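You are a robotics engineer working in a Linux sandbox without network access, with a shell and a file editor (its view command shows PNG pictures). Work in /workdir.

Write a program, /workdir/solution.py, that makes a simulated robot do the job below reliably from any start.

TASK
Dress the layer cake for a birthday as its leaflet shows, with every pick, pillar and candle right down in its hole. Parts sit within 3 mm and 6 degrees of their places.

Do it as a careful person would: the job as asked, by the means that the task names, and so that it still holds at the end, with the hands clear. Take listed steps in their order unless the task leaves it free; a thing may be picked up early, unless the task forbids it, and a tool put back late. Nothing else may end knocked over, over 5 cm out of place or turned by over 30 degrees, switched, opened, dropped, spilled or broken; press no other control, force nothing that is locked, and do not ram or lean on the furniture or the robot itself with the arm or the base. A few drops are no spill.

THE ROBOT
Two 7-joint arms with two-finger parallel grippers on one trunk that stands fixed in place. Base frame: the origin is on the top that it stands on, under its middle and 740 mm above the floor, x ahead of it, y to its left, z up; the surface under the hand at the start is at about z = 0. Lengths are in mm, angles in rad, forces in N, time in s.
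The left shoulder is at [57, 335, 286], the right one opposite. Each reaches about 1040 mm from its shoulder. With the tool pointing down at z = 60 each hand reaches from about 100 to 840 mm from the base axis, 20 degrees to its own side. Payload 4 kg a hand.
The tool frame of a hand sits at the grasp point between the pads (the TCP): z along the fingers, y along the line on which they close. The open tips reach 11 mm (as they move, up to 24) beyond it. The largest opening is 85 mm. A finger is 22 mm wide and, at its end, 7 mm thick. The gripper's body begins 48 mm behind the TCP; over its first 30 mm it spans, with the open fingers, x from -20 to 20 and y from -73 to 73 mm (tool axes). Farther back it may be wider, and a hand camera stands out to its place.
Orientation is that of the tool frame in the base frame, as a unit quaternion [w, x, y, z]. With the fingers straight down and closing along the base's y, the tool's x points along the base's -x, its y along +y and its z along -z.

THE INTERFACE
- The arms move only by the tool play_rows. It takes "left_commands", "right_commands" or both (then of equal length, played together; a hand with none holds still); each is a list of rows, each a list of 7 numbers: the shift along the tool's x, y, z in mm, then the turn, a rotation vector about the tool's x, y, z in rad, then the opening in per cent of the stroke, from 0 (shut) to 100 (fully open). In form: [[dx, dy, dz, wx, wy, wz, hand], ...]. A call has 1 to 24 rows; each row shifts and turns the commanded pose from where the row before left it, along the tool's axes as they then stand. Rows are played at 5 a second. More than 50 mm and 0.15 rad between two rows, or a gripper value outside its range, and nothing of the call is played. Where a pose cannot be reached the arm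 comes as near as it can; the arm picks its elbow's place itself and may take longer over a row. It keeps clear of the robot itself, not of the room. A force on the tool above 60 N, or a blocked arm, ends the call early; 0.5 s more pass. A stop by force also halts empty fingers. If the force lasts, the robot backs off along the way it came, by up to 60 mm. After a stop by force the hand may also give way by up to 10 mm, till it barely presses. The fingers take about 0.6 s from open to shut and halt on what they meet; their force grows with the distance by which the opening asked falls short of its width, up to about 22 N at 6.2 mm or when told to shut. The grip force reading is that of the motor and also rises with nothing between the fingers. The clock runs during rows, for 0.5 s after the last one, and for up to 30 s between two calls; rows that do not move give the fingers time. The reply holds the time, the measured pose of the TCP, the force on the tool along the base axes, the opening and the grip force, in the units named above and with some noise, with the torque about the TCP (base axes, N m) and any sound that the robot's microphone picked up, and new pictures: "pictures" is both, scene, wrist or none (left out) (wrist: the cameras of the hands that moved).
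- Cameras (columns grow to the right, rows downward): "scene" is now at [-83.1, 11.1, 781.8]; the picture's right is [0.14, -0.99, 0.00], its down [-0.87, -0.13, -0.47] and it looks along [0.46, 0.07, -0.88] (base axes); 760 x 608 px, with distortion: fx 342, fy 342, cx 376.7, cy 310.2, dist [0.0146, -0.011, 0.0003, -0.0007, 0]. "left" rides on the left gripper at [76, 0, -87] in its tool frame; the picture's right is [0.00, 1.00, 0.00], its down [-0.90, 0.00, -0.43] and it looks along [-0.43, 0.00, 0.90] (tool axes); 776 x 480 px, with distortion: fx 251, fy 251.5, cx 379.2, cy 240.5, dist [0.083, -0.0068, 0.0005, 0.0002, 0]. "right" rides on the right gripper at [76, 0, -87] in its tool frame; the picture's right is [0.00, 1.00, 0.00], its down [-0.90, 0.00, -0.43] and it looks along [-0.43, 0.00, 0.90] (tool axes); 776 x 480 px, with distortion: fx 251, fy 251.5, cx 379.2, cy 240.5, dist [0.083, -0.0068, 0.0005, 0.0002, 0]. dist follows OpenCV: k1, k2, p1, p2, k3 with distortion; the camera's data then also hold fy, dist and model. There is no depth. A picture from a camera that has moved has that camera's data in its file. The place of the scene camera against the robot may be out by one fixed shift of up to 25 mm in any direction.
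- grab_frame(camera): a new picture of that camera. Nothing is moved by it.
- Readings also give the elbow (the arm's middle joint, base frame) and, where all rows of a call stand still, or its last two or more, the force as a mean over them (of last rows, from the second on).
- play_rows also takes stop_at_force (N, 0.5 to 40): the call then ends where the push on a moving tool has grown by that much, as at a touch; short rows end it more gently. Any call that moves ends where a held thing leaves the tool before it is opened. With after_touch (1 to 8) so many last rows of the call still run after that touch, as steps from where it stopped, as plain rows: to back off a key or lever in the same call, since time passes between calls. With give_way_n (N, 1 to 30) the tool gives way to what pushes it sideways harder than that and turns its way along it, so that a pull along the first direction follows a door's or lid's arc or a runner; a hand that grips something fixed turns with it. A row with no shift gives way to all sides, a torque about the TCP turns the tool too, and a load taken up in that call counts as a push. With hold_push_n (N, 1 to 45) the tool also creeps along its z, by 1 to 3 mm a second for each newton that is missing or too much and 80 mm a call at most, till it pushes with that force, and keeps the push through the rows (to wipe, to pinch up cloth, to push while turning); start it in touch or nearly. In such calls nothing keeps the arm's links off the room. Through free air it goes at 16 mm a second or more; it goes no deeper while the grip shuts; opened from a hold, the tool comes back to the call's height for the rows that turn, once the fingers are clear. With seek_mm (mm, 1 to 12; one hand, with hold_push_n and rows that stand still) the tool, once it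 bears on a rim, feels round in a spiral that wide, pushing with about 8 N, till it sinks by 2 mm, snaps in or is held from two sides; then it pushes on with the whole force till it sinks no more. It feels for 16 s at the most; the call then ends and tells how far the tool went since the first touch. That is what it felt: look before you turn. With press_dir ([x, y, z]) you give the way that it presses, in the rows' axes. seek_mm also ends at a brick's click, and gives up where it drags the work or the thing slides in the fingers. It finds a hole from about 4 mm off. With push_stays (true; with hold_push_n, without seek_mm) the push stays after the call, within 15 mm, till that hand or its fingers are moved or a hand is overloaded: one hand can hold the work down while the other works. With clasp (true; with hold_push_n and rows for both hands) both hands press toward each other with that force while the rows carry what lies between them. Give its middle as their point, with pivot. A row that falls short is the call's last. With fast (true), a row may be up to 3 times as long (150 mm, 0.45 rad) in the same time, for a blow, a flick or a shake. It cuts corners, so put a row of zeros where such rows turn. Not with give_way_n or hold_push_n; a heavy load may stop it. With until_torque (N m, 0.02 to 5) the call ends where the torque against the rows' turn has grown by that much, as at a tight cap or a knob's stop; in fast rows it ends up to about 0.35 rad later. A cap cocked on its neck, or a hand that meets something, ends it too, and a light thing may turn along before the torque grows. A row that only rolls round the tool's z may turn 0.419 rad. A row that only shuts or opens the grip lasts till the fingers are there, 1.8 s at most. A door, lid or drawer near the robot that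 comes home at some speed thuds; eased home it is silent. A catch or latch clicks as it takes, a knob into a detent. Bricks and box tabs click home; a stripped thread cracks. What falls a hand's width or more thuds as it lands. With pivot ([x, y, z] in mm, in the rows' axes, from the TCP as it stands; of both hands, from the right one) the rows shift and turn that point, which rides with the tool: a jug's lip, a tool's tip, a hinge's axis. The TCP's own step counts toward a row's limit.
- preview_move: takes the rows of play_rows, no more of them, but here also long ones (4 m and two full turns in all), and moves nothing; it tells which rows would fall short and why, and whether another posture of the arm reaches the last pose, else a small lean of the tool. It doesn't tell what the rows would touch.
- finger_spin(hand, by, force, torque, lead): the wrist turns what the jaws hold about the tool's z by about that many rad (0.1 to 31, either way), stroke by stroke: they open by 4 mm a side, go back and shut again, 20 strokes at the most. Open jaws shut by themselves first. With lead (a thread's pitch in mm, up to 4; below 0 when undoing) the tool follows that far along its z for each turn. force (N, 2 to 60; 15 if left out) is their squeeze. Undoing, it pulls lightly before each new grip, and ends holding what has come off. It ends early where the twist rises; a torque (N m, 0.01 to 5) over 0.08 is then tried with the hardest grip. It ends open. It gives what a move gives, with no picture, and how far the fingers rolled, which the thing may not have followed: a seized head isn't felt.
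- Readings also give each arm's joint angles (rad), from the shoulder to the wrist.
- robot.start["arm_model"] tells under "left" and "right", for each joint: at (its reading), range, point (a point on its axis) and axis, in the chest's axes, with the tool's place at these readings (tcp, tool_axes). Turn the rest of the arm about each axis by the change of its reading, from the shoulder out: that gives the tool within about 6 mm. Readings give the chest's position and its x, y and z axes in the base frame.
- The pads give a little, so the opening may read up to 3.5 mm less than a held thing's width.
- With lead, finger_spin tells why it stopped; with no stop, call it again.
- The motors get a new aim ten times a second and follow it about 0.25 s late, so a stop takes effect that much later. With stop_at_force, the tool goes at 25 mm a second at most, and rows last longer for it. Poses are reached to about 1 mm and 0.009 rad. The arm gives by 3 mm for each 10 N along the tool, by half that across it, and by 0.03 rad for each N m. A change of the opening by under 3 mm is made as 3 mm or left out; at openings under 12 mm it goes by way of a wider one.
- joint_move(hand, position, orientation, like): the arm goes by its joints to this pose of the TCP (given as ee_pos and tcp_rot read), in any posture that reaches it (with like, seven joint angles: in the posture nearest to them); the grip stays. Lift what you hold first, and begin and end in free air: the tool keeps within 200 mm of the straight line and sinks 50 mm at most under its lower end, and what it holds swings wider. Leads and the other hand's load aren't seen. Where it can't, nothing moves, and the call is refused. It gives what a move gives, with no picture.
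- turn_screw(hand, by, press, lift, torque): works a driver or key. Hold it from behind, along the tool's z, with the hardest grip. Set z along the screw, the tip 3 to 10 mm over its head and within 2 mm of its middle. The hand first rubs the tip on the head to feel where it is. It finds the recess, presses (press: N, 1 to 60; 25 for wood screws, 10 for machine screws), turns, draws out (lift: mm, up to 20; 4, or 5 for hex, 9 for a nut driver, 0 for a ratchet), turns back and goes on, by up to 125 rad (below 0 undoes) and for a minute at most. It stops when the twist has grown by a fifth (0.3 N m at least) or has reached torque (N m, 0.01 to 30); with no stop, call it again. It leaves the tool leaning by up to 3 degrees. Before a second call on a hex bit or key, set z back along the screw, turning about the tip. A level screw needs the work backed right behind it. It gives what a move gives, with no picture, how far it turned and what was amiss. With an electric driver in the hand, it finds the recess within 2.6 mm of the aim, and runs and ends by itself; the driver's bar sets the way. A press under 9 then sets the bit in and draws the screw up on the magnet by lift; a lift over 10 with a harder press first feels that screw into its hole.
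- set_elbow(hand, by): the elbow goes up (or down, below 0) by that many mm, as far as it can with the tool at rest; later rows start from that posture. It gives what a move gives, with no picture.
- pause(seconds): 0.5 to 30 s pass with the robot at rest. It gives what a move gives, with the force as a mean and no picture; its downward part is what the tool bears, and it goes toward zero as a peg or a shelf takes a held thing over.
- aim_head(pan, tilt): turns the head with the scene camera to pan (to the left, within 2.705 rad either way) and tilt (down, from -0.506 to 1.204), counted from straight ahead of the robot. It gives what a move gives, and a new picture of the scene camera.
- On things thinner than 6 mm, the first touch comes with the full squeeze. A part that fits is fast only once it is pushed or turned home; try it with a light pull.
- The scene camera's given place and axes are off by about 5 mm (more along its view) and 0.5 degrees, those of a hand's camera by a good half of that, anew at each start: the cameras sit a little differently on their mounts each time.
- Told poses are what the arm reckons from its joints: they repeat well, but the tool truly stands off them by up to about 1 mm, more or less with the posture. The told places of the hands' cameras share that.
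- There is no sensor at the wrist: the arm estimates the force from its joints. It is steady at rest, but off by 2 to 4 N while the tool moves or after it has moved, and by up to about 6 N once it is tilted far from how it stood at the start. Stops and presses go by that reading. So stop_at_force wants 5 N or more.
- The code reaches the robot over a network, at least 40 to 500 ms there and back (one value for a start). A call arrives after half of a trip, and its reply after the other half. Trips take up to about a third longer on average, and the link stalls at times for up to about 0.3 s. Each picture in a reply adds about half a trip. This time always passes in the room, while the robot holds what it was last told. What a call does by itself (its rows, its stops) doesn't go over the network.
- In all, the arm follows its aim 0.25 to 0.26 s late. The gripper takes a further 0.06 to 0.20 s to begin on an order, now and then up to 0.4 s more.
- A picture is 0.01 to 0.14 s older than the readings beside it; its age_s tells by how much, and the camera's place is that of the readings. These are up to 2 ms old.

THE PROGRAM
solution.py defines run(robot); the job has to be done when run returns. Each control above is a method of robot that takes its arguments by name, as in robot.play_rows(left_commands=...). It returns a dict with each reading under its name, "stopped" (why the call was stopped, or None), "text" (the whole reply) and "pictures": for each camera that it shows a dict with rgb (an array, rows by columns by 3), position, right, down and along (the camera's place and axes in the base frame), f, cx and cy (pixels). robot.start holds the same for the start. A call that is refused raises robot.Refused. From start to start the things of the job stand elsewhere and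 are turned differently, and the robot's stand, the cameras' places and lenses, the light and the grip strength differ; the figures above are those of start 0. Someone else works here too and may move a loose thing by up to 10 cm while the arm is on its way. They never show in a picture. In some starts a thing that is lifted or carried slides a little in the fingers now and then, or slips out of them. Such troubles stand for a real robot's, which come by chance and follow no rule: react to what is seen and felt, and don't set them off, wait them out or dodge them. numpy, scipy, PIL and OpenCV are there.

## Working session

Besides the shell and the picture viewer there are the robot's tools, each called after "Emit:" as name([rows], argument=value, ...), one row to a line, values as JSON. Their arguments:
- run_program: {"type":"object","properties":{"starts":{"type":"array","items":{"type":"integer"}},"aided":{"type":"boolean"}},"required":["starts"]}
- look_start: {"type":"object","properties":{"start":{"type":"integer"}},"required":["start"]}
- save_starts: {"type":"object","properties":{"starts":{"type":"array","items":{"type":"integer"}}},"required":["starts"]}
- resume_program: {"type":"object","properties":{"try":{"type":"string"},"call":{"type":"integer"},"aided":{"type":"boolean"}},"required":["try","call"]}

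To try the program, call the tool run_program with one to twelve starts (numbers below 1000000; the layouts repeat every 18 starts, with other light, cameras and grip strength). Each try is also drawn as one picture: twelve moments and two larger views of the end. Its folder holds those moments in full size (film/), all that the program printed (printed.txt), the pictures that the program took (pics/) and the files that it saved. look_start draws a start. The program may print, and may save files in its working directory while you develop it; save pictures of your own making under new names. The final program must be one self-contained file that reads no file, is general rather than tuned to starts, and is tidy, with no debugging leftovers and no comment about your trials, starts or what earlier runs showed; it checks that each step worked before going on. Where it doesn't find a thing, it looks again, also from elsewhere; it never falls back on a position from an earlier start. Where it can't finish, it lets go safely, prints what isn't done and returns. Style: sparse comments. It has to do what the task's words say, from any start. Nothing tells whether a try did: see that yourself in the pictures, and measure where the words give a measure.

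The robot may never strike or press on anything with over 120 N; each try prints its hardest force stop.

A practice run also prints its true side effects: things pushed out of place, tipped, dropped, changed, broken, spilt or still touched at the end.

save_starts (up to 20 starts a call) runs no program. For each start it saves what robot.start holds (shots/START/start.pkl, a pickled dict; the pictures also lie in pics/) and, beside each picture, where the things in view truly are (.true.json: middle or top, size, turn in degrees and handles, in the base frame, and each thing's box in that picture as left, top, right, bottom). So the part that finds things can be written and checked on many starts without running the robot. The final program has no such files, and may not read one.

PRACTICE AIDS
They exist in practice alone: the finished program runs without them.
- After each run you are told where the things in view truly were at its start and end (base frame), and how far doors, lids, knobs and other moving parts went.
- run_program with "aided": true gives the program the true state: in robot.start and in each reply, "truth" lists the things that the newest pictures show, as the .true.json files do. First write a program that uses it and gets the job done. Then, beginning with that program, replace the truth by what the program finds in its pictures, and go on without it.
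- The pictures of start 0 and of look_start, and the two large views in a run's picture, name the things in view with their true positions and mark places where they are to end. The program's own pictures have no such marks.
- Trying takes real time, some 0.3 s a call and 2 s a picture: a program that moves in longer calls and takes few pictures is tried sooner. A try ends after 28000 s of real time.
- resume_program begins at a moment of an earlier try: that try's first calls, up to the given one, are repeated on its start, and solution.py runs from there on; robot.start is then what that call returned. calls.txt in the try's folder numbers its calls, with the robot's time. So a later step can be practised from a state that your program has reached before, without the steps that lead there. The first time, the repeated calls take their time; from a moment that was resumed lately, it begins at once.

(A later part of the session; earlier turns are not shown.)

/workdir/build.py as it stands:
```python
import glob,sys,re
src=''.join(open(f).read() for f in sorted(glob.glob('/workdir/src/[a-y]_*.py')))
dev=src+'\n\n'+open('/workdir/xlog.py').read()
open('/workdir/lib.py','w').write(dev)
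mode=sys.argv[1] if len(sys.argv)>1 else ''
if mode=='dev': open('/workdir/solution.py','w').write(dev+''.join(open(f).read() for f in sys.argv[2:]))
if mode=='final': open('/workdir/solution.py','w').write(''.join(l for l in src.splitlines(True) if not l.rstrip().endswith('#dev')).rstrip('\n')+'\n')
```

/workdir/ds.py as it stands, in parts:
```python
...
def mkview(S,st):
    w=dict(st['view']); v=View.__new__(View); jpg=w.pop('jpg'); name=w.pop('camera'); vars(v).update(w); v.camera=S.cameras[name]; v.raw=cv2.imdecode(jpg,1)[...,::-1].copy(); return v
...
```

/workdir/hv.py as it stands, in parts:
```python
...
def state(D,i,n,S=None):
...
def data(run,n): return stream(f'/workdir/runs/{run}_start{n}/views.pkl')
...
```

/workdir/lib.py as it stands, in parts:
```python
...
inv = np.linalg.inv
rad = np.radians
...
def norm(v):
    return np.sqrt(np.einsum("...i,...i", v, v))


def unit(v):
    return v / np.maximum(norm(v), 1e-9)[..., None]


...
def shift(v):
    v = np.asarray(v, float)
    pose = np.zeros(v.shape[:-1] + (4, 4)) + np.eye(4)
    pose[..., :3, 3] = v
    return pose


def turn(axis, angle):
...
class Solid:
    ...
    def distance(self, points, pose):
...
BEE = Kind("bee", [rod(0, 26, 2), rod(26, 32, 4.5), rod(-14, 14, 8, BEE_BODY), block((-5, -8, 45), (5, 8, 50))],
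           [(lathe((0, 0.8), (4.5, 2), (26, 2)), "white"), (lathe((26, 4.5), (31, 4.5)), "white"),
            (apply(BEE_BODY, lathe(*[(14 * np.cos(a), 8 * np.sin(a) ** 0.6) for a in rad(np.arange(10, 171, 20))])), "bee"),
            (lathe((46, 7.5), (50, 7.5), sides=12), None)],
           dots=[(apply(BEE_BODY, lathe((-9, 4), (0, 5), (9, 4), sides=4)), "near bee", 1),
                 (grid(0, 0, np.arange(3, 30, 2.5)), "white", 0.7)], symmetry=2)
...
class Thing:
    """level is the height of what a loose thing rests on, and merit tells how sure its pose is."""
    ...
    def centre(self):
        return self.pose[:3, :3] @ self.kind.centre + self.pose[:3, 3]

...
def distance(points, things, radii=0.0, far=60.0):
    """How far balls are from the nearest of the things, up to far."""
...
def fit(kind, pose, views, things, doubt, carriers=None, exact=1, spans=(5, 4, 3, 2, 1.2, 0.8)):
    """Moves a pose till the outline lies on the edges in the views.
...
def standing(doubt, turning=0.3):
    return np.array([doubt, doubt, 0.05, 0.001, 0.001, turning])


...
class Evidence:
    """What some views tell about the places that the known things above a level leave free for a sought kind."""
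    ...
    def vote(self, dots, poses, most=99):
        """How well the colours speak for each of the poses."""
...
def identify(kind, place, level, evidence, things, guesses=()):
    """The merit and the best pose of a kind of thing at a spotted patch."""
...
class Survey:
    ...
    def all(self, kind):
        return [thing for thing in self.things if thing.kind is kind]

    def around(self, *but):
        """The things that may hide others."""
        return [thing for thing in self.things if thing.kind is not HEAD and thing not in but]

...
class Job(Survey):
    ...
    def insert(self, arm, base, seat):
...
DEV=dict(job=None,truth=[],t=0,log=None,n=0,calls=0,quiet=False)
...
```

View /workdir/v/a.png

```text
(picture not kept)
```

```bash
cd /workdir && cat src/d_view.py
```

```text
# ---------------------------------------------------------------- pictures

def ramp(value, low, high):
    return np.clip((value - low) / (high - low), 0, 1)


def chroma(rgb):
    logs = np.log(rgb + 12)
    return logs[..., 0] - logs[..., 1], logs[..., 1] - logs[..., 2]


def lookup(image, pixels):
    flat = pixels.reshape(-1, 2).astype(np.float32)
    padded = np.resize(flat, (len(flat) // 1000 + 1, 1000, 2))
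    values = cv2.remap(image, padded, None, cv2.INTER_LINEAR, borderMode=cv2.BORDER_REPLICATE)
    return values.reshape((-1,) + image.shape[2:])[:len(flat)].reshape(pixels.shape[:-1] + image.shape[2:])


class Camera:
    """What has been learnt about a camera: how it sits on its mount, and its colour cast."""

    def __init__(self, name):
        self.name, self.mount, self.gain = name, np.eye(4), None
        self.doubt = 15.0 if name == "scene" else 3.0


class View:
    def __init__(self, camera, picture, arms):
        self.camera, self.raw = camera, picture["rgb"]
        self.told = frame(np.array(picture["position"], float), picture["along"], np.array(picture["right"], float))
        self.focal = np.array([picture["f"], picture.get("fy", picture["f"])])
        self.middle = np.array([picture["cx"], picture["cy"]])
        self.lens = np.array(picture.get("dist", np.zeros(5)), float)
        self.size = np.array(self.raw.shape[1::-1])
        self.tools = {arm.name: arm.pose for arm in arms}
        self.robot = np.vstack([np.vstack([place_balls(arm.pose, hand_balls(round(arm.width))),
                                           limb_balls(arm.q, arm.side)]) for arm in arms])
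        self.robot = self.robot[norm(self.robot[:, :3] - self.eye) > self.robot[:, 3] + 6]
        if camera.gain is None:
            camera.gain = self.grey_balance()

    @property
    def pose(self):
        return self.told @ self.camera.mount

    @property
    def eye(self):
        return self.pose[:3, 3]

    def local(self, points):
        pose = self.pose
        return (points - pose[:3, 3]) @ pose[:3, :3]

    def project(self, points):
        return self.pixels(self.local(points))

    def pixels(self, local):
        depth = np.maximum(local[..., 2], 1.0)
        x, y = local[..., 0] / depth, local[..., 1] / depth
        k1, k2, p1, p2, k3 = self.lens
        square = np.minimum(x * x + y * y, 6)
        radial = 1 + square * (k1 + square * (k2 + square * k3))
        return stack(x * radial + 2 * p1 * x * y + p2 * (square + 2 * x * x),
                     y * radial + 2 * p2 * x * y + p1 * (square + 2 * y * y)) * self.focal + self.middle

    def scale(self, points):
        """Pixels to the mm."""
        return self.focal[0] / norm(points - self.eye)

    def frames(self, pixels):
        return (np.abs(pixels - self.size / 2) < self.size / 2 - 5).all(-1)

    def shows(self, points, things):
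        """Which points are in the picture with neither the robot nor one of the things in front."""
        ray, far = unit(points - self.eye), norm(points - self.eye)
        centres = self.robot[:, :3] - self.eye
        along = np.clip(ray @ centres.T, 0, far[:, None] - 3)
        miss = (centres ** 2).sum(1) - 2 * along * (ray @ centres.T) + along ** 2
        seen = self.frames(self.project(points)) & (miss > (self.robot[:, 3] + 0.5) ** 2).all(1)
        back = np.minimum(2.5 + np.geomspace(2, 420, 26) - 2, far[seen, None] - 130).clip(2.5)
        probes = points[seen, None] - ray[seen, None] * back[..., None]
        seen[seen] = (distance(probes, things, far=1.0) > 0).all(1)
        return seen

    def grey_balance(self):
        """Gains that make the table's top grey; it is what most of the picture shows around the robot."""
        pixels = self.project(stack(*combos(np.arange(0, 520, 8), np.arange(-500, 500, 8)), 0))
        colours = lookup(cv2.blur(self.raw, (3, 3)), pixels[self.frames(pixels)]).astype(float)
        colours = colours[colours.max(1) > 60]
        hues = stack(*chroma(colours))
        crowd = (norm(hues[::20, None] - hues) < 0.025).sum(1) * (norm(hues[::20]) < 0.28)
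        grey = colours[norm(hues - hues[::20][crowd.argmax()]) < 0.04].mean(0)
        return (grey.mean() / grey).astype(np.float32)

    @property
    @functools.lru_cache(maxsize=6)
    def rgb(self):
        return cv2.GaussianBlur(self.raw * self.camera.gain, (0, 0), 0.7)

    def colour(self, name):
        """How much each pixel has a colour, from 0 to 1."""
        return self.colours[name] / np.float32(255)

    def colours(self):
        red, yellow = chroma(self.rgb)
        green, blue = self.rgb[..., 1], self.rgb[..., 2]
        scale = self.focal[0] / max(self.eye[2], 150)

        def bump(image, operation, size):
            kernel = np.ones((int(size * scale) | 1,) * 2, np.uint8)
            return cv2.morphologyEx(np.log(image + 12), operation, kernel)

        grey = ramp(yellow, 0.22, 0.15) * ramp(red, 0.28, 0.18) * ramp(red, -0.2, -0.1)
        stripes = ramp(bump(green, cv2.MORPH_BLACKHAT, 9), 0.08, 0.3)
        golden = ramp(yellow, 0.3, 0.55) * ramp(red, 0.42, 0.3) * ramp(yellow - 2 * red, -0.05, 0.15)
        bee = (ramp(cv2.GaussianBlur(golden, (0, 0), 1.8 * scale), 0.1, 0.45)
               * ramp(cv2.GaussianBlur(stripes, (0, 0), 2.5 * scale), 0.03, 0.2))
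        level = np.log(cv2.medianBlur(np.where(grey > 0.5, blue, np.median(blue[grey > 0.5])).clip(0, 255).astype(np.uint8),
                                      min(int(45 * scale), 99) | 1) + 12.0).astype(np.float32)
        maps = {"tan": ramp(yellow, 0.16, 0.23) * ramp(yellow, 0.9, 0.7) * ramp(red, 0, 0.04) * ramp(red, 0.52, 0.44),
                "orange": ramp(yellow, 0.53, 0.75) * ramp(red, 0.12, 0.21),
                "bee": bee,
                "near bee": ramp(cv2.GaussianBlur(bee, (0, 0), 3 * scale), 0.05, 0.3),
                "golden": golden,
                "white": grey * ramp(np.log(self.rgb[..., 0] + 12) - level, 0.03, 0.16),
                "blue": ramp(red, -0.1, -0.3),
                "line": stripes,
                "paper": ramp(red + yellow, 0.04, 0.09) * ramp(red + yellow, 0.3, 0.2),
                "table": ramp(red + yellow, 0.09, 0.04) * ramp(green, 40, 70)}
        return {name: (255 * image).astype(np.uint8) for name, image in maps.items()}

    def cover(self, things, margin=2.0):
        """Where the picture shows neither the robot nor one of the things."""
        free = np.zeros(self.raw.shape[:2], np.uint8)
        free[4:-4, 4:-4] = 1
        sphere = np.vstack([ring(np.sin(a), np.cos(a), 8) for a in (-1.1, -0.4, 0.4, 1.1)])
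        groups = [apply(t.pose, s.skin)[None] for t in things for s in t.kind.solids if s.half.max() < 500]
        for shapes in map(self.local, groups + [self.robot[:, None, :3] + sphere * (self.robot[:, None, 3:] + 1)]):
            ahead, pixels = shapes[..., 2] > 10, self.pixels(shapes).clip(-3e4, 3e4).round().astype(np.int32)
            for i in np.flatnonzero((ahead & (norm(shapes[..., :2]) < 2.5 * shapes[..., 2])).any(1)):
                cv2.fillConvexPoly(free, cv2.convexHull(pixels[i, ahead[i]]), 0)
        size = int(2 * margin * self.focal[0] / max(self.eye[2], 150)) | 1
        return cv2.erode(free, np.ones((size, size), np.uint8)).astype(np.float32)


# ---------------------------------------------------------------- fitting a thing to pictures

# The mix of red, green and blue in which each colour is brighter than what lies around it.
CONTRAST = {"white": (0.1, 0.2, 0.7), "dark": (-0.4, -0.4, -0.2), "tan": (0.5, 0, -0.7), "orange": (0.4, 0, -0.8),
            "bee": (0, -0.1, -0.9), "blue": (-0.9, -0.1, 0.1), "paper": (0.8, 0.2, -0.3), "line": (-0.5, -0.5, 0)}
RIM_COLOURS = list(CONTRAST)


def facing(a, b, c):
    return unit(np.cross(b - a, c - a))


def outline(kind, pose, view, things):
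    """The visible points on a thing's outline: own frame, normals in the picture, colours."""
    eye = apply(inv(pose), view.eye[None])[0]
    marks = [(points, colour) for points, colour in kind.marks if unit(eye - points[0]) @ facing(*points[:3]) > 0.35]
    hulls, marks = ([piece for piece in pieces if view.local(apply(pose, piece[0]))[:, 2].min() > 15]
                    for pieces in (kind.hulls, marks))
    rims, found = [], [(np.zeros((0, 3)), np.zeros((0, 3)), np.zeros(0, int))]
    for points, colour in hulls + marks:
        local = view.local(apply(pose, points))
        flat = local[:, :2] / local[:, 2:] * view.focal
        order = cv2.convexHull(flat.astype(np.float32), returnPoints=False)[:, 0]
        order = np.append(order, order[0])
        along = np.diff(flat[order], axis=0)
        rims.append((points[order], flat[order], unit(along[:, ::-1] * [1, -1]), np.cumsum(np.r_[0, norm(along)]), colour))
    for index, (points, flat, _, length, colour) in enumerate(rims):
        count = int(np.clip(length[-1] / 2.5, 8, 110))
        at = np.interp((np.arange(count) + 0.5) * length[-1] / count, length, np.arange(len(length)))
        side, part = at.astype(int), (at % 1)[:, None]
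        here = flat[side] + part * (flat[side + 1] - flat[side])
        keep = np.full(count, colour is not None)
        for other, (_, rim, normals, _, tint) in enumerate(rims[:len(hulls)]):
            if other != index and (index < len(hulls) or tint is None):
                keep &= (here @ normals.T - (rim[:-1] * normals).sum(1)).max(1) > 0.7
        step = (points[side + 1] - points[side])[keep]
        found.append((points[side][keep] + part[keep] * step, unit(step),
                      np.full(keep.sum(), RIM_COLOURS.index(colour or "white"))))
    points, steps, colours = map(np.concatenate, zip(*found))
    seen = view.shows(apply(pose, points), things)
    points, steps = points[seen], steps[seen]
    along = view.project(apply(pose, points + 0.2 * steps)) - view.project(apply(pose, points))
    return points, unit(along[:, ::-1] * [1, -1]), colours[seen]


def find_edges(view, pixels, normals, colours, span):
    """How far along its normal each point's edge lies, in pixels, and how clear it is, from 0 to 1."""
    offsets = np.arange(-span - 2, span + 2.1, 0.5)
    profile = lookup(view.rgb, pixels[:, None] + normals[:, None] * offsets[:, None])
    own = (profile * np.array(list(CONTRAST.values()))[colours, None]).sum(-1)
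    response = np.maximum(own[:, 2:-4] - own[:, 4:-2], 0.3 * norm(profile[:, 2:-4] - profile[:, 4:-2]))
    lines = colours == RIM_COLOURS.index("line")
    response[lines] = (own[:, 3:-3] - (own[:, :-6] + own[:, 6:]) / 2)[lines].clip(0)
    offsets, rows = offsets[3:-3], np.arange(len(pixels))
    before, here, after = response[:, :-2], response[:, 1:-1], response[:, 2:]
    peaks = np.where((here >= before) & (here > after), here, 0)
    best = (np.sqrt(peaks) * np.exp(-(offsets[1:-1] / span) ** 2)).argmax(1)
    before, here, after = before[rows, best], here[rows, best], after[rows, best]
    offset = offsets[best + 1] + 0.25 * ((after - before) / np.maximum(2 * here - before - after, 1e-3)).clip(-1, 1)
    strength = (peaks[rows, best] / (0.035 * (profile.mean((1, 2)) + 25))) ** 2
    return offset, strength / (1 + strength)


def fit(kind, pose, views, things, doubt, carriers=None, exact=1, spans=(5, 4, 3, 2, 1.2, 0.8)):
    """Moves a pose till the outline lies on the edges in the views.

    doubt holds how far each of the pose's shifts and turns may be off. With carriers, one for each view,
    the pose counts from these. The first views, as many as exact says, count as true; the others may slip.
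    Returns the pose, the share of the outline that is matched, and how many points that rests on."""
    middle = shift(kind.centre)
    prior = pose @ middle
    carriers = carriers or [np.eye(4)] * len(views)
    slips = np.zeros((len(views), 3))
    slip_doubt = np.repeat([0.1 if i < exact else view.camera.doubt for i, view in enumerate(views)], 3)
    stiffness = np.diag(1 / np.concatenate([doubt, slip_doubt]) ** 2)
    axes = np.kron(np.eye(2), pose[:3, :3])
    stiffness[:6, :6] = axes.T @ stiffness[:6, :6] @ axes
    matched = count = 0
    for span in spans:
        square = stiffness.copy()
        force = -stiffness @ np.concatenate([untwist(inv(prior) @ pose @ middle), slips.ravel()])
        matched = count = 0
        for i, view in enumerate(views):
            world = shift(slips[i]) @ carriers[i] @ pose
            points, normals, colours = outline(kind, world, view, things)
            if len(points) < 6:
                continue
            places = apply(world, points)
            pixels = view.project(places)
            scale = view.scale(places.mean(0))
            reach = max(span * scale, 1.5)
            offset, clear = find_edges(view, pixels, normals, colours, reach)
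            slope = np.einsum("knp,np->nk", view.project(places + 0.1 * np.eye(3)[:, None]) - pixels, normals) / 0.1
            own = slope @ world[:3, :3]
            jacobian = np.zeros((len(points), len(square)))
            jacobian[:, :3], jacobian[:, 3:6] = own, np.cross(points - kind.centre, own)
            jacobian[:, 6 + 3 * i:9 + 3 * i] = slope
            weight = clear / (1 + (offset / (0.4 * reach)) ** 2) / (0.5 + 0.3 * reach) ** 2
            square += jacobian.T @ (jacobian * weight[:, None])
            force += jacobian.T @ (weight * offset)
            matched += (clear * np.exp(-(offset / (0.7 + 0.35 * scale)) ** 2)).sum()
            count += len(points)
        step = np.linalg.solve(square, force)
        pose = pose @ middle @ twist(step[:6]) @ inv(middle)
        slips += step[6:].reshape(-1, 3)
    return pose, matched / max(count, 1), count


def fit_nearby(kind, pose, views, things, doubt, axis):
    """Fits from a pose and, since edges that lie close may mislead that, from places beside it across an axis."""
    starts = apply(frame(np.zeros(3), axis, views[0].pose[:3, 0]), ring(0, 3, 6))
    fits = [fit(kind, pose, views, things, doubt)]
    fits += [fit(kind, shift(start) @ pose, views, things, doubt, spans=(3, 2, 1.2, 0.8)) for start in starts]
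    return fits[np.argmax([match * count / (count + 10) - 0.012 * norm((found - pose)[:3, 3]) - 0.05 * (i > 0)
                           for i, (found, match, count) in enumerate(fits)])]


def standing(doubt, turning=0.3):
    return np.array([doubt, doubt, 0.05, 0.001, 0.001, turning])


def loose(doubt, turning):
    return np.array([doubt] * 3 + [turning] * 3)


def dots_of(kind, pose):
    """A bee that stands shows its wings, while its spike is hidden or in the shade."""
    return STANDING_BEE_DOTS if kind is BEE and pose[2, 2] > 0.9 else kind.dots


def agreement(kind, pose, view, things):
    """How well the colours in a view speak for a pose, from -1 to 1, and the share that it shows."""
    vote = shown = 0
    for points, colour, weight in dots_of(kind, pose):
        points = apply(pose, points)
        seen = view.shows(points, things)
        vote += weight * (seen * (2 * lookup(view.colour(colour), view.project(points)) - 1)).mean()
        shown += abs(weight) * seen.mean()
    return vote / (shown + 0.05), shown / sum(abs(weight) for _, _, weight in dots_of(kind, pose))


class Evidence:
    """What some views tell about the places that the known things above a level leave free for a sought kind."""

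    def __init__(self, views, things, level=0, sought=None):
        screens = [Thing(SCREENS.get(sought, {}).get(thing.kind, thing.kind), thing.pose)
                   for thing in things if thing.centre[2] > level]
        self.views, self.free = views, [view.cover(screens) for view in views]

    def sharpness(self, points):
        """For each view, the pixels to the mm with which it shows each point."""
        sharp = []
        for view, free in zip(self.views, self.free):
            local = view.local(points)
            steep = ramp(unit(view.eye - points)[..., 2], 0.3, 0.75)
            sharp.append(lookup(free, view.pixels(local)) * view.scale(points) * steep * (local[..., 2] > 20))
        return np.array(sharp)

    def vote(self, dots, poses, most=99):
        """How well the colours speak for each of the poses."""
        middles = poses[:, :3, 3]
        weights = self.sharpness(np.vstack([apply(poses[::len(poses) // 20 + 1], d[0]).reshape(-1, 3) for d in dots])).mean(1)
        total, trust = np.zeros(len(middles)), 1e-6
        for i in np.argsort(-weights)[:most]:
            view = self.views[i]
            for points, colour, weight in dots:
                signed = (2 * view.colour(colour) - 1) * self.free[i]
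                total += weights[i] * weight * lookup(signed, view.project(apply(poses, points))).mean(1)
            trust += weights[i]
        return total / trust / sum(abs(d[2]) for d in dots)

    def share(self, colour, level, floor):
        """A map of how much of a colour shows at some height over a floor."""
        points = floor.points * [1, 1, 0] + level * Z
        weights = self.sharpness(points) ** 2
        total = sum(w * lookup(view.colour(colour), view.project(points)) for w, view in zip(weights, self.views))
        return floor.picture(total / (weights.sum(0) + 0.02))

    def spots(self, colour, radius, level, floor):
        """The middles and strengths of the patches of a colour, best first."""
        share = cv2.GaussianBlur(self.share(colour, level, floor), (0, 0), 0.6 * radius / floor.step)
        peaks = (share == ndimage.maximum_filter(share, int(2 * radius / floor.step) + 1))[floor.inside]
        share = share[floor.inside]
        peaks = np.flatnonzero(peaks & (share > 0.13))
        return [(floor.points[i] * [1, 1, 0] + level * Z, share[i]) for i in peaks[np.argsort(-share[peaks])]]


class Floor:
    """A grid over a level surface on which things may lie."""
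    step = 3.0

    def __init__(self, level, holds):
        cells = stack(*np.meshgrid(np.arange(-260, 760, self.step), np.arange(-720, 720, self.step)), level)
        self.level, self.inside = level, holds(cells)
        self.points = cells[self.inside]

    def picture(self, values):
        image = np.zeros(self.inside.shape, np.float32)
        image[self.inside] = values
        return image


# For each kind: the colour, radius and own place of the patch by which it is spotted, how far off that may be,
# and the ways in which it can rest, the usual ones first: tilt, roll and the height of the patch.
SPOTTING = {
    PLATE: ("orange", 70, PLATE_TOP, 21, [(0, 0, PLATE_TOP)]),
    BIG_RACK: ("tan", 65, BIG_RACK_TOP, 36, [(0, 0, BIG_RACK_TOP)]),
    SMALL_RACK: ("tan", 42, SMALL_RACK_TOP, 36, [(0, 0, SMALL_RACK_TOP)]),
    HEXAGON: ("tan", 24, HEX_TOP, 12, [(0, 0, HEX_TOP)]),
    HIVE: ("orange", 14, 18, 6, [(0, 0, 18), (95, 0, 15.3)]),
    BEE: ("bee", 9, 39, 6, [(90, 90, 8), (79, 90, 8.5), (135, 90, 8), (180, 0, 8), (70, 0, 14.3), (90, 0, 14), (0, 0, 11)]),
    PILLAR: ("white", 10, 55, 30, [(91.4, 0, 10.6)]),
    HOLDER: ("white", 7, 25, 6, [(90, 0, 7.6), (180, 0, 8)]),
    CANDLE: ("blue", 6, 25, 18, [(90, 0, 4)]),
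}


def resting_poses(kind, level):
    """For each way in which a thing can rest on a surface, its poses with its spotted patch above the origin."""
    _, _, spot, _, rests = SPOTTING[kind]
    for tilt, roll, up in rests:
        period = 360 if tilt % 180 else 360 / (kind.symmetry or 360)
        lying = shift((level + up) * Z) @ turn("y", rad(tilt)) @ turn("z", rad(roll)) @ shift(-spot * Z)
        if lying[2, 3] > -2:
            yield turn("z", rad(np.arange(0, period, min(15, 350 / kind.radius)))) @ lying


def merit_of(match, vote, count):
    """How sure a pose is by its outline and its colours; colour alone is not enough."""
    return min((match + vote) / 2, 1.3 * match) * count / (count + 15)


def identify(kind, place, level, evidence, things, guesses=()):
    """The merit and the best pose of a kind of thing at a spotted patch."""
    def judge(pose, doubt, rarity):
        pose, match, count = fit(kind, pose, views, things, doubt)
        return merit_of(match, evidence.vote(dots_of(kind, pose), pose[None], 3)[0], count) - rarity, pose

    _, radius, spot, window, rests = SPOTTING[kind]
    sharp = evidence.sharpness(place * [1, 1, 0] + ring(level + min(radius, spot), radius, 8)).mean(1)
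    views = [evidence.views[i] for i in np.argsort(-sharp)[:4] if sharp[i] > 0.4 * sharp.max()]
    steps = np.linspace(-window, window, min(2 * window // 3 + 1, 13))
    shifts = shift(grid(steps, steps, 0) + place * [1, 1, 0])[:, None]
    groups = [(shifts @ turns).reshape(-1, 4, 4) for turns in resting_poses(kind, level)]
    poses, ways = np.concatenate(groups), np.repeat(np.arange(len(groups)), [len(group) for group in groups])
    votes = np.concatenate([evidence.vote(dots_of(kind, group[0]), group, 3) for group in groups]) - 0.02 * ways
    found = [(0, None)] + [judge(pose, standing(4), -0.03) for pose in guesses]
    for _ in range(2 + len(rests)):
        best = votes.argmax()
        if votes[best] > 0.05:
            found.append(judge(poses[best], standing(4), 0.008 * ways[best]))
        votes[(ways == ways[best]) & (norm(poses[:, :3, 2] - poses[best, :3, 2]) < 0.5)] = -1
    found.sort(key=lambda pair: -pair[0])
    if kind in (BEE, HOLDER, PILLAR, CANDLE) and found[0][0] < 0.6:
        found += [judge(pose, np.array([4, 4, 2, 0.3, 0.3, 0.3]), 0.08) for _, pose in found[:3] if pose is not None]
    return max(found, key=lambda pair: pair[0])


def find_ring(view, centre, radius):
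    """The pixel at the middle of the white ring round a hole near centre, or None."""
    steps = np.arange(-66, 67) / 3
    across = stack(*np.meshgrid(steps, steps), 0)
    patch = lookup(view.rgb, view.project(centre + across)) @ np.float32([-0.3, 0, 1])
    trim = 66 - int(3 * radius + 6)
    far = norm(across[trim:-trim, trim:-trim])
    match = cv2.matchTemplate(patch, ((far < radius) & (far > radius - 3.3)).astype(np.float32), cv2.TM_CCOEFF_NORMED)
    _, quality, _, corner = cv2.minMaxLoc(match)
    centre = centre + np.append(np.subtract(corner, trim) / 3, 0)
    spokes = ring(0, 1, 48)
    for span in (2.5, 1.5):
        radii = radius + np.linspace(-span, span, 31)
        blue = lookup(view.rgb, view.project(centre + spokes[:, None] * radii[:, None]))[..., 2]
        fall = np.maximum(-np.gradient(blue, axis=1), 0) ** 3 + 1e-9
        edge = fall @ radii / fall.sum(1)
        circle = least_squares(lambda c: spokes[:, :2] @ c[:2] + c[2] - edge, [0, 0, radius], loss="soft_l1", f_scale=0.1)
        centre, radius = centre + np.append(circle.x[:2], 0), circle.x[2]
    return view.project(centre) if quality > 0.5 and np.abs(circle.fun).mean() < 0.25 else None


def rings_in(view, cake):
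    """Pairs of a hole's place on the cake and the pixel where it shows."""
    pairs = []
    for holes, radius in ((PILLAR_HOLES, 10.4), (BEE_HOLES, 6.4)):
        for hole, centre in zip(holes, apply(cake, holes)):
            if unit(view.eye - centre)[2] > 0.55 and view.shows(centre + ring(0, radius + 3, 8), []).all():
                pixel = find_ring(view, centre, radius)
                if pixel is not None:
                    pairs.append((hole, pixel))
    return pairs


def calibrate(views, cake, mount_doubt, cake_doubt):
    """Finds how the cameras of some views sit, and returns the cake's pose. Each view may slip a little."""
    cameras = list(dict.fromkeys(view.camera for view in views))
    for _ in range(2):
        sights = [(view, *map(np.array, zip(*pairs))) for view in views if (pairs := rings_in(view, cake))]
        for camera in cameras:
            if sum(len(holes) for view, holes, _ in sights if view.camera is camera) < 3 * len(views) / len(cameras):
                raise Trouble(f"the {camera.name} camera does not show the cake's holes")
        doubt = np.concatenate([cake_doubt] + [mount_doubt] * len(cameras) + [loose(0.5, 0.001)] * len(sights))

        def misfit(change):
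            steps, errors = twist(change.reshape(-1, 6)), []
            for (view, holes, pixels), slip in zip(sights, steps[-len(sights):]):
                view.camera.mount = steps[1 + cameras.index(view.camera)] @ slip
                errors.append((view.project(apply(cake @ steps[0], holes)) - pixels).ravel() / 0.25)
            return np.concatenate(errors + [change / doubt])

        best = least_squares(misfit, np.zeros(len(doubt)), x_scale=doubt, loss="soft_l1", max_nfev=30)
        moved, *mounts = twist(best.x.reshape(-1, 6))
        for camera, mount in zip(cameras, mounts):
            camera.mount = mount
        note("  calibrated", len(sights), "px %.1f" % np.percentile(np.abs(best.fun[:-len(doubt)]), 85), "slip %.1f" % np.abs(best.fun[-6 * len(sights):]).max(), best.nfev)  #dev
        if np.percentile(np.abs(best.fun[:-len(doubt)]), 85) > 5 or np.abs(best.fun[-6 * len(sights):]).max() > 12:
            raise Trouble("the pictures of the cake don't agree")
        cake = cake @ moved
    return cake
```

```bash
cd /workdir && cat ds.py rp.py | head -70; cat fake.py | head -40
```

```text
from lib import *
import pickle,json
from geo import show
np.set_printoptions(precision=2,suppress=True,linewidth=200)
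class Rb:
    def __init__(s,o): s.start=o
def start_views(n):
    o=pickle.load(open(f'/workdir/shots/{n}/start.pkl','rb')); arms=[Arm(Rb(o),k,[]) for k in('left','right')]
    return [View(Camera(k),o['pictures'][k],arms) for k in('scene','left','right')]
def truth(n): return json.load(open(f'/workdir/shots/{n}/pics/000_scene.true.json'))['things']
def overlay(v,kind,pose,things=(),k=3,half=None,img=None,label=''):
    c=apply(pose,kind.centre[None])[0]; u=v.project(c).round(); half=half or int(kind.radius*v.scale(c)*1.05+8)
    k=k if img is None else img/(2*half)
    im=cv2.resize(cv2.getRectSubPix(v.raw,(2*half,2*half),tuple(map(float,u-.5))),None,fx=k,fy=k,interpolation=cv2.INTER_CUBIC)
    p,n,col=outline(kind,pose,v,things)
    for a in (v.project(apply(pose,p))-u+half+.5)*k-.5: cv2.circle(im,tuple((a*16).round().astype(int).tolist()),10,(255,0,0),-1,cv2.LINE_AA,4)
    cv2.putText(im,label,(2,11),0,.4,(0,0,255),1); return im
import lib,fake
def load(run,n,name='views.pkl'):
    d=pickle.load(open(f'/workdir/runs/{run}_start{n}/{name}','rb')); S=Survey(fake.Fake(n%18))
    for k,c in d['cams'].items(): vars(S.cameras[k]).update(c)
    S.views=[]
    for w in d['views']:
        v=View.__new__(View); vars(v).update(w); v.camera=S.cameras[w['camera']]; S.views.append(v)
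    S.things[:]=[Thing(getattr(lib,k),p) for k,p in d['things']]; S.cake=S.all(CAKE)[0]; S.leaflet=S.all(LEAFLET)[0]
    return S
def report(S,n):
    out=[]
    for t in truth(n%18)[1:]:
        c=[x for x in S.things if x.kind.name.split()[-1]==t['name'].split()[-1] and x.kind is not CAKE]
        if not c: out.append(t['name']+' MISSING'); continue
        x=min(c,key=lambda x:norm(x.centre-t['centre'])); e=norm(x.centre-t['centre']); tl=np.degrees(np.arccos(x.pose[2,2].clip(-1,1)))
        if e>3.5 or abs(tl-t['tilt'])>8: out.append(f"{t['name']} {t['centre']} off {e:.0f} tilt {tl:.0f}/{t['tilt']}")
    return out
def mosaic(S,views=None,z=8,step=1.5,box=(-200,720,-620,680),marks=True):
    views=views or S.views
    xs=np.arange(box[1],box[0],-step); ys=np.arange(box[3],box[2],-step)
    P=stack(*np.meshgrid(xs,ys,indexing='ij'),z)
    E=Evidence(views,[t for t in S.things if t.kind in (TRUNK,CAKE,LEAFLET)]); best=np.zeros(P.shape[:2]); im=np.zeros(P.shape,np.uint8)
    for v,f in zip(views,E.free):
        e=Evidence([],[]); e.views=[v]; e.free=[f]; s=e.sharpness(P)[0]; m=s>best; best[m]=s[m]; im[m]=(lookup(v.raw,v.project(P[m]))*v.camera.gain).clip(0,255)
    if marks:
        for t in S.things:
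            if t.kind in COUNTS:
                px=lambda p:(int((box[3]-p[1])/step),int((box[1]-p[0])/step))
                cv2.circle(im,px(t.centre),int(t.kind.radius/step),(255,0,0),1); cv2.putText(im,t.kind.name[:3],px(t.centre+[0,-t.kind.radius,0]),0,.4,(0,0,255),1)
    return im
import glob
def stream(path):
    out=[]
    with open(path,'rb') as f:
        while True:
            try: out.append(pickle.load(f))
            except Exception: return out
def mkview(S,st):
    w=dict(st['view']); v=View.__new__(View); jpg=w.pop('jpg'); name=w.pop('camera'); vars(v).update(w); v.camera=S.cameras[name]; v.raw=cv2.imdecode(jpg,1)[...,::-1].copy(); return v
def load2(run,n,upto=None,fixed=False,first=0,cls=None):
    """state at record upto (inclusive), with views first..upto"""
    D=stream(f'/workdir/runs/{run}_start{n}/views.pkl'); D=D[:None if upto is None else upto+1]; st=D[-1]
    S=(cls or Survey)(fake.Fake(n%18))
    for k,c in st['cams'].items(): vars(S.cameras[k]).update(c)
    S.views=[mkview(S,d) for d in D[first:]]
    S.things[:]=[]
    for k,p,pl in st['things']:
        if not fixed or k in('TRUNK','HEAD','CAKE','LEAFLET'): S.things.append(Thing(getattr(lib,k),p)); S.things[-1].placed=pl
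    if S.all(CAKE): S.cake=S.all(CAKE)[0]; S.leaflet=S.all(LEAFLET)[0]
    for a,d in zip(S.arms,st['arms']):
        a.pose,a.q,a.width,a.grip=d['pose'],d['q'],d['width'],d['grip']; a.held=S.things[d['held']] if d['held'] is not None and not fixed else None
    S.D=D
    return S
import numpy as np,pickle
from scipy.spatial.transform import Rotation
import lib
class Fake:
    class Refused(Exception): pass
    def __init__(s,start=0):
        s.start=pickle.load(open(f'/workdir/shots/{start}/start.pkl','rb')); s.t=0; s.n={}
        s.q={k:np.array(s.start[k+'_joint angles']) for k in('left','right')}; s.w={'left':85,'right':85}
    def rep(s):
        o=dict(stopped=None,time=s.t,text='',pictures=s.start['pictures'])
        for k,sd in(('left',1),('right',-1)):
            T=lib.links(s.q[k],sd)[-1]; o[k+'_ee_pos']=T[:3,3]; o[k+'_tcp_rot']=np.roll(Rotation.from_matrix(T[:3,:3]).as_quat(),1); o[k+'_joint angles']=s.q[k]; o[k+'_gripper_width']=s.w[k]; o[k+'_ft_force']=[0,0,0]
        return o
    def play_rows(s,left_commands=None,right_commands=None,**kw):
        for k,sd,rows in(('left',1,left_commands),('right',-1,right_commands)):
            if rows:
                T=lib.links(s.q[k],sd)[-1]
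                for r in rows:
                    assert np.linalg.norm(r[:3])<=50 and np.linalg.norm(r[3:6])<=.15,r
                    T=T@lib.twist(np.array(r[:6])); s.q[k]=lib.pull(s.q[k],sd,T); s.w[k]=r[6]*.85
                s.t+=.5+.2*len(rows)
        s.n['rows']=s.n.get('rows',0)+1
        return s.rep()
    def joint_move(s,hand,position,orientation,like): s.t+=1+2.9*np.abs(s.q[hand]-like).max(); s.q[hand]=np.array(like); s.n['jm']=s.n.get('jm',0)+1; return s.rep()
    def pause(s,seconds): s.t+=seconds; return s.rep()
    def grab_frame(s,camera): s.n['pic']=s.n.get('pic',0)+1; return s.rep()
```

```bash
cd /workdir && sed -i "s/o\[k+'_ft_force'\]=\[0,0,0\]/o[k+'_ft_force']=[0,0,0]; o[k+'_grip_force']=1.5/" fake.py && python build.py && cat > t/i1.py <<'E'
import sys; sys.path.insert(0,'/workdir')
from hv import *
D=data('030',153); DEV['quiet']=True
true=None
for i in (172,173,176,179,192,197,266,270,294,295):
    S=state(D,i,153); v=mkview(S,D[i]); things=[t for t in S.around() if t.kind is not BEE or t.placed]
    if true is None:
        c=[shift((383,251,6))@turn('z',rad(-70+d))@turn('y',rad(81))@turn('z',rad(90))@shift(-BEE.centre) for d in (0,)]
        true=c[0]
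    p,m,n=fit(BEE,true,[v],things,standing(3))
    ev=Evidence([v],things,0,BEE)
    me,po=identify(BEE,Thing(BEE,true).spot,0,ev,things)
    print(i,'true m %.2f n %d vote %.2f'%(m,n,ev.vote(BEE.dots,p[None])[0]),[ '%.2f'%ev.vote([d],p[None])[0] for d in BEE.dots],Thing(BEE,p).centre.round(),'| best %.2f'%me,po is not None and (Thing(BEE,po).centre.round(),po[:3,2].round(2)))
print(true[:3,2])
E
python t/i1.py
```

```text
172 true m 0.71 n 35 vote 0.12 ['0.67', '-0.67'] [385. 251.   6.] | best 0.34 (array([393., 222.,  10.]), array([-0.6 ,  0.72,  0.34]))
173 true m 0.64 n 33 vote 0.25 ['0.83', '-0.57'] [385. 251.   6.] | best 0.32 (array([394., 224.,  10.]), array([-0.68,  0.6 ,  0.41]))
176 true m 0.60 n 37 vote 0.24 ['0.61', '-0.29'] [383. 250.   6.] | best 0.33 (array([403., 232.,   8.]), array([-0.89,  0.45, -0.  ]))
179 true m 0.76 n 45 vote 0.14 ['0.83', '-0.85'] [384. 249.   6.] | best 0.29 (array([397., 228.,  10.]), array([-0.56,  0.76,  0.34]))
192 true m 0.78 n 49 vote 0.23 ['0.88', '-0.71'] [384. 250.   6.] | best 0.31 (array([395., 226.,   8.]), array([-0.51,  0.86, -0.  ]))
197 true m 0.68 n 62 vote 0.27 ['0.75', '-0.42'] [384. 249.   6.] | best 0.34 (array([400., 229.,   8.]), array([-0.89,  0.45,  0.  ]))
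266 true m 0.74 n 33 vote -0.00 ['0.50', '-0.72'] [384. 250.   6.] | best 0.26 (array([394., 230.,   6.]), array([-0.83,  0.52,  0.19]))
270 true m 0.56 n 35 vote 0.11 ['0.78', '-0.83'] [385. 251.   6.] | best 0.34 (array([397., 241.,   8.]), array([-0.98, -0.21, -0.  ]))
294 true m 0.71 n 44 vote 0.23 ['0.85', '-0.66'] [385. 250.   6.] | best 0.35 (array([398., 229.,   8.]), array([-0.71,  0.71,  0.  ]))
295 true m 0.46 n 30 vote 0.23 ['0.50', '-0.15'] [384. 251.   6.] | best 0.29 (array([403., 232.,   6.]), array([-0.89,  0.41,  0.19]))
[ 0.34 -0.93  0.16]
```

```bash
cd /workdir && cat t/b8.py; head -30 t/b7.py; ls -la t/*.pkl; head -30 t/mkset.py
```

```text
"""replay the search for the bee at the leaflet, with variants"""
import sys,re,time; sys.path.insert(0,'/workdir')
import rp
from hv import *
np.set_printoptions(precision=2,suppress=True,linewidth=220)
lib.DEV['quiet']=True
run,n='030',158; D=data(run,n)[:470]; p=np.array([530,92,9.]); J=rp.at(run,n,30,D)
var=sys.argv[1]
if 'r' in var: SPOTTING[BEE][4].extend([(80,45,11),(80,135,11)])
if 'm' in var: RACK_TOPS[LEAFLET]=Kind('',[block((0,-220,16),(200,220,308),FACE)])
out=[]
for i in range(195,420):
    if D[i]['view']['camera']=='scene': continue
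    J=state(D,i,n,J); J.leaflet.pose=upright(539.1,-100.4,0,rad(-.3)); v=mkview(J,D[i])
    if v.scale(p)<.9 or not v.shows(p[None]+8*Z,J.around())[0]: continue
    c=J.all(NEXT_PLACE)[0].pose; fixed=[J.things[0],J.leaflet]
    if not out: J.table=Floor(0,lambda p:(distance(p+12*Z,fixed)>-6)&(norm(p)<850)&(distance(p,[Thing(WORK_PLACE,c)])<0))
    J.views=[v]; L=[l for l in J.resting(BEE,None,1) if distance(l.place,[J.leaflet])<25]
    out.append('%d:'%i+'/'.join('%.2f'%l.merit+('' if norm(l.place-p)<25 else '@%d'%l.place[1])+(' %s%s'%(Thing(BEE,l.pose).centre.round(),'C'*int(J.clashes(Thing(BEE,l.pose)))) if l.merit>.3 else '') for l in L))
print(var,' '.join(out))
"""true pose: per-view votes of body and spike, with variants"""
import sys,re,time; sys.path.insert(0,'/workdir')
import rp
from hv import *
np.set_printoptions(precision=2,suppress=True,linewidth=220)
lib.DEV['quiet']=True
run,n='029',117; D=data(run,n); J=rp.at(run,n,30,D); p=np.array([315,296,9.])
J=state(D,430,n,J); J.views=[mkview(J,D[430])]
P=max((l for l in J.resting(BEE,None,1) if norm(l.place-p)<25),key=lambda l:l.merit).pose
for i in range(359,626):
    if D[i]['view']['camera']=='scene': continue
    J=state(D,i,n,J); J.things[:]=[t for t in J.things if norm(t.centre-p)>30]; v=mkview(J,D[i])
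    if v.scale(p)<.9 or not v.shows(p[None]+8*Z,J.around())[0]: continue
    ev=Evidence([v],J.around(),0,BEE); pose,m,c=fit(BEE,P,[v],J.around(),standing(2))
    sharp=ev.sharpness(p+ring(0,4,6)).mean()
    o=[ev.vote([d],pose[None])[0] for d in BEE.dots]
    g=v.colour('golden'); sc=v.focal[0]/max(v.eye[2],150); u=v.project(apply(pose,BEE.dots[0][0]))
    alt=[2*lookup(ramp(cv2.GaussianBlur(v.colour('bee'),(0,0),s*sc),a,b),u).mean()-1 for s,a,b in((2,.05,.35),(3,.05,.3))]
    print(i,'scale %.1f sharp %.2f m %.2f n %d body %.2f spike %.2f'%(v.scale(p),sharp,m,c,*o),np.round(alt,2))
-rw-r--r-- 1 agent agent  2272767 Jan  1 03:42 t/log.pkl
-rw-r--r-- 1 agent agent 44752801 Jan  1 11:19 t/lying.pkl
-rw-r--r-- 1 agent agent    68345 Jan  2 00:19 t/rings_027_114.pkl
-rw-r--r-- 1 agent agent    69672 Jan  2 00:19 t/rings_027_115.pkl
-rw-r--r-- 1 agent agent    43699 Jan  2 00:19 t/rings_027_116.pkl
-rw-r--r-- 1 agent agent    40538 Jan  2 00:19 t/rings_027_118.pkl
-rw-r--r-- 1 agent agent    48067 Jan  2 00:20 t/rings_027_130.pkl
-rw-r--r-- 1 agent agent    49632 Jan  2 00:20 t/rings_027_131.pkl
-rw-r--r-- 1 agent agent    64698 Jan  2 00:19 t/rings_028_117.pkl
-rw-r--r-- 1 agent agent    60202 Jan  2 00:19 t/rings_028_119.pkl
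-rw-r--r-- 1 agent agent    56561 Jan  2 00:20 t/rings_028_120.pkl
-rw-r--r-- 1 agent agent    69587 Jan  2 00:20 t/rings_028_121.pkl
-rw-r--r-- 1 agent agent    48344 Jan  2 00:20 t/rings_028_123.pkl
-rw-r--r-- 1 agent agent   141717 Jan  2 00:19 t/rings_028_128.pkl
# dataset of close views of lying parts with truth
import sys; sys.path.insert(0,'/workdir')
from hv import *
KN={'sugar bee':'BEE','candle holder':'HOLDER','cake pillar':'PILLAR'}
out=[]
for run,n in [('019',k) for k in range(6)]+[('012',k) for k in range(72,78)]+[('013',87),('013',90),('016',12)]:
    D=data(run,n); groups={}
    for i,d in enumerate(D):
        if 'view' not in d or d['view']['camera']=='scene' or not d['truth'] or any(a['held'] is not None for a in d['arms']) or i<13: continue
        for t in d['truth']:
            if t['name'] in KN and t['centre'][2]<30 and t['tilt']>30:
                c=np.array(t['centre']); l=inv(d['view']['told'])@np.r_[c,1]
                if l[2]>60 and abs(l[0])<.9*l[2] and -0.8*l[2]<l[1]<0.1*l[2] and norm(l[:3])<270 and unit(d['view']['told'][:3,3]-c)[2]>.5:
                    groups.setdefault((t['name'],tuple(t['centre']),t['tilt'],t['yaw']),[]).append((i,d['view']['told'][:3,3]))
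    for (name,c,tilt,yaw),vs in groups.items():
        got=[]
        for i,e in vs:
            if all(norm(unit(e-c)-unit(g-c))>.3 for _,g in got) and len(got)<3: got.append((i,e))
        out.append(dict(run=run,n=n,kind=KN[name],centre=np.array(c),tilt=tilt,yaw=yaw,ids=[i for i,_ in got],recs=[D[i] for i,_ in got]))
pickle.dump(out,open('t/lying.pkl','wb'))
import collections; print(collections.Counter((o['kind'],len(o['recs'])) for o in out))
```

```bash
cd /workdir && cat > t/mkbees.py <<'E'
# close views of lying bees that lie near other things
import sys,glob; sys.path.insert(0,'/workdir')
from hv import *
out=[]
for f in sorted(glob.glob('/workdir/runs/02[7-9]*')+glob.glob('/workdir/runs/030*')):
    run,n=f.split('/')[-1].split('_start'); n=int(n)
    D=data(run,n); groups={}
    for i,d in enumerate(D):
        if d['view']['camera']=='scene' or not d['truth'] or any(a['held'] is not None for a in d['arms']) or i<20: continue
        for t in d['truth']:
            if t['name']=='sugar bee' and t['centre'][2]<30 and t['tilt']>30:
                c=np.array(t['centre']); l=inv(d['view']['told'])@np.r_[c,1]
                if l[2]>60 and abs(l[0])<.9*l[2] and -0.8*l[2]<l[1]<0.1*l[2] and norm(l[:3])<270 and unit(d['view']['told'][:3,3]-c)[2]>.5:
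                    groups.setdefault((tuple(t['centre']),t['tilt'],t['yaw']),[]).append((i,d['view']['told'][:3,3]))
    for (c,tilt,yaw),vs in groups.items():
        got=[]; c=np.array(c)
        for i,e in vs:
            if all(norm(unit(e-c)-unit(g-c))>.3 for _,g in got) and len(got)<2: got.append((i,e))
        big=[Thing(getattr(lib,k),p) for k,p,_ in D[got[-1][0]]['things'] if k in('BIG_RACK','SMALL_RACK','PLATE','CAKE','LEAFLET','HEXAGON','TRUNK')]
        gap=float(distance(c,big))
        if gap<25 or len(out)%7==0: out.append(dict(run=run,n=n,gap=gap,centre=c,tilt=tilt,yaw=yaw,ids=[i for i,_ in got],recs=[D[i] for i,_ in got]))
    del D
pickle.dump(out,open('t/bees.pkl','wb')); print(len(out),sum(o['gap']<25 for o in out))
E
time python t/mkbees.py
```

```text
66 63
real	0m5.291s
user	0m2.843s
sys	0m2.034s
```

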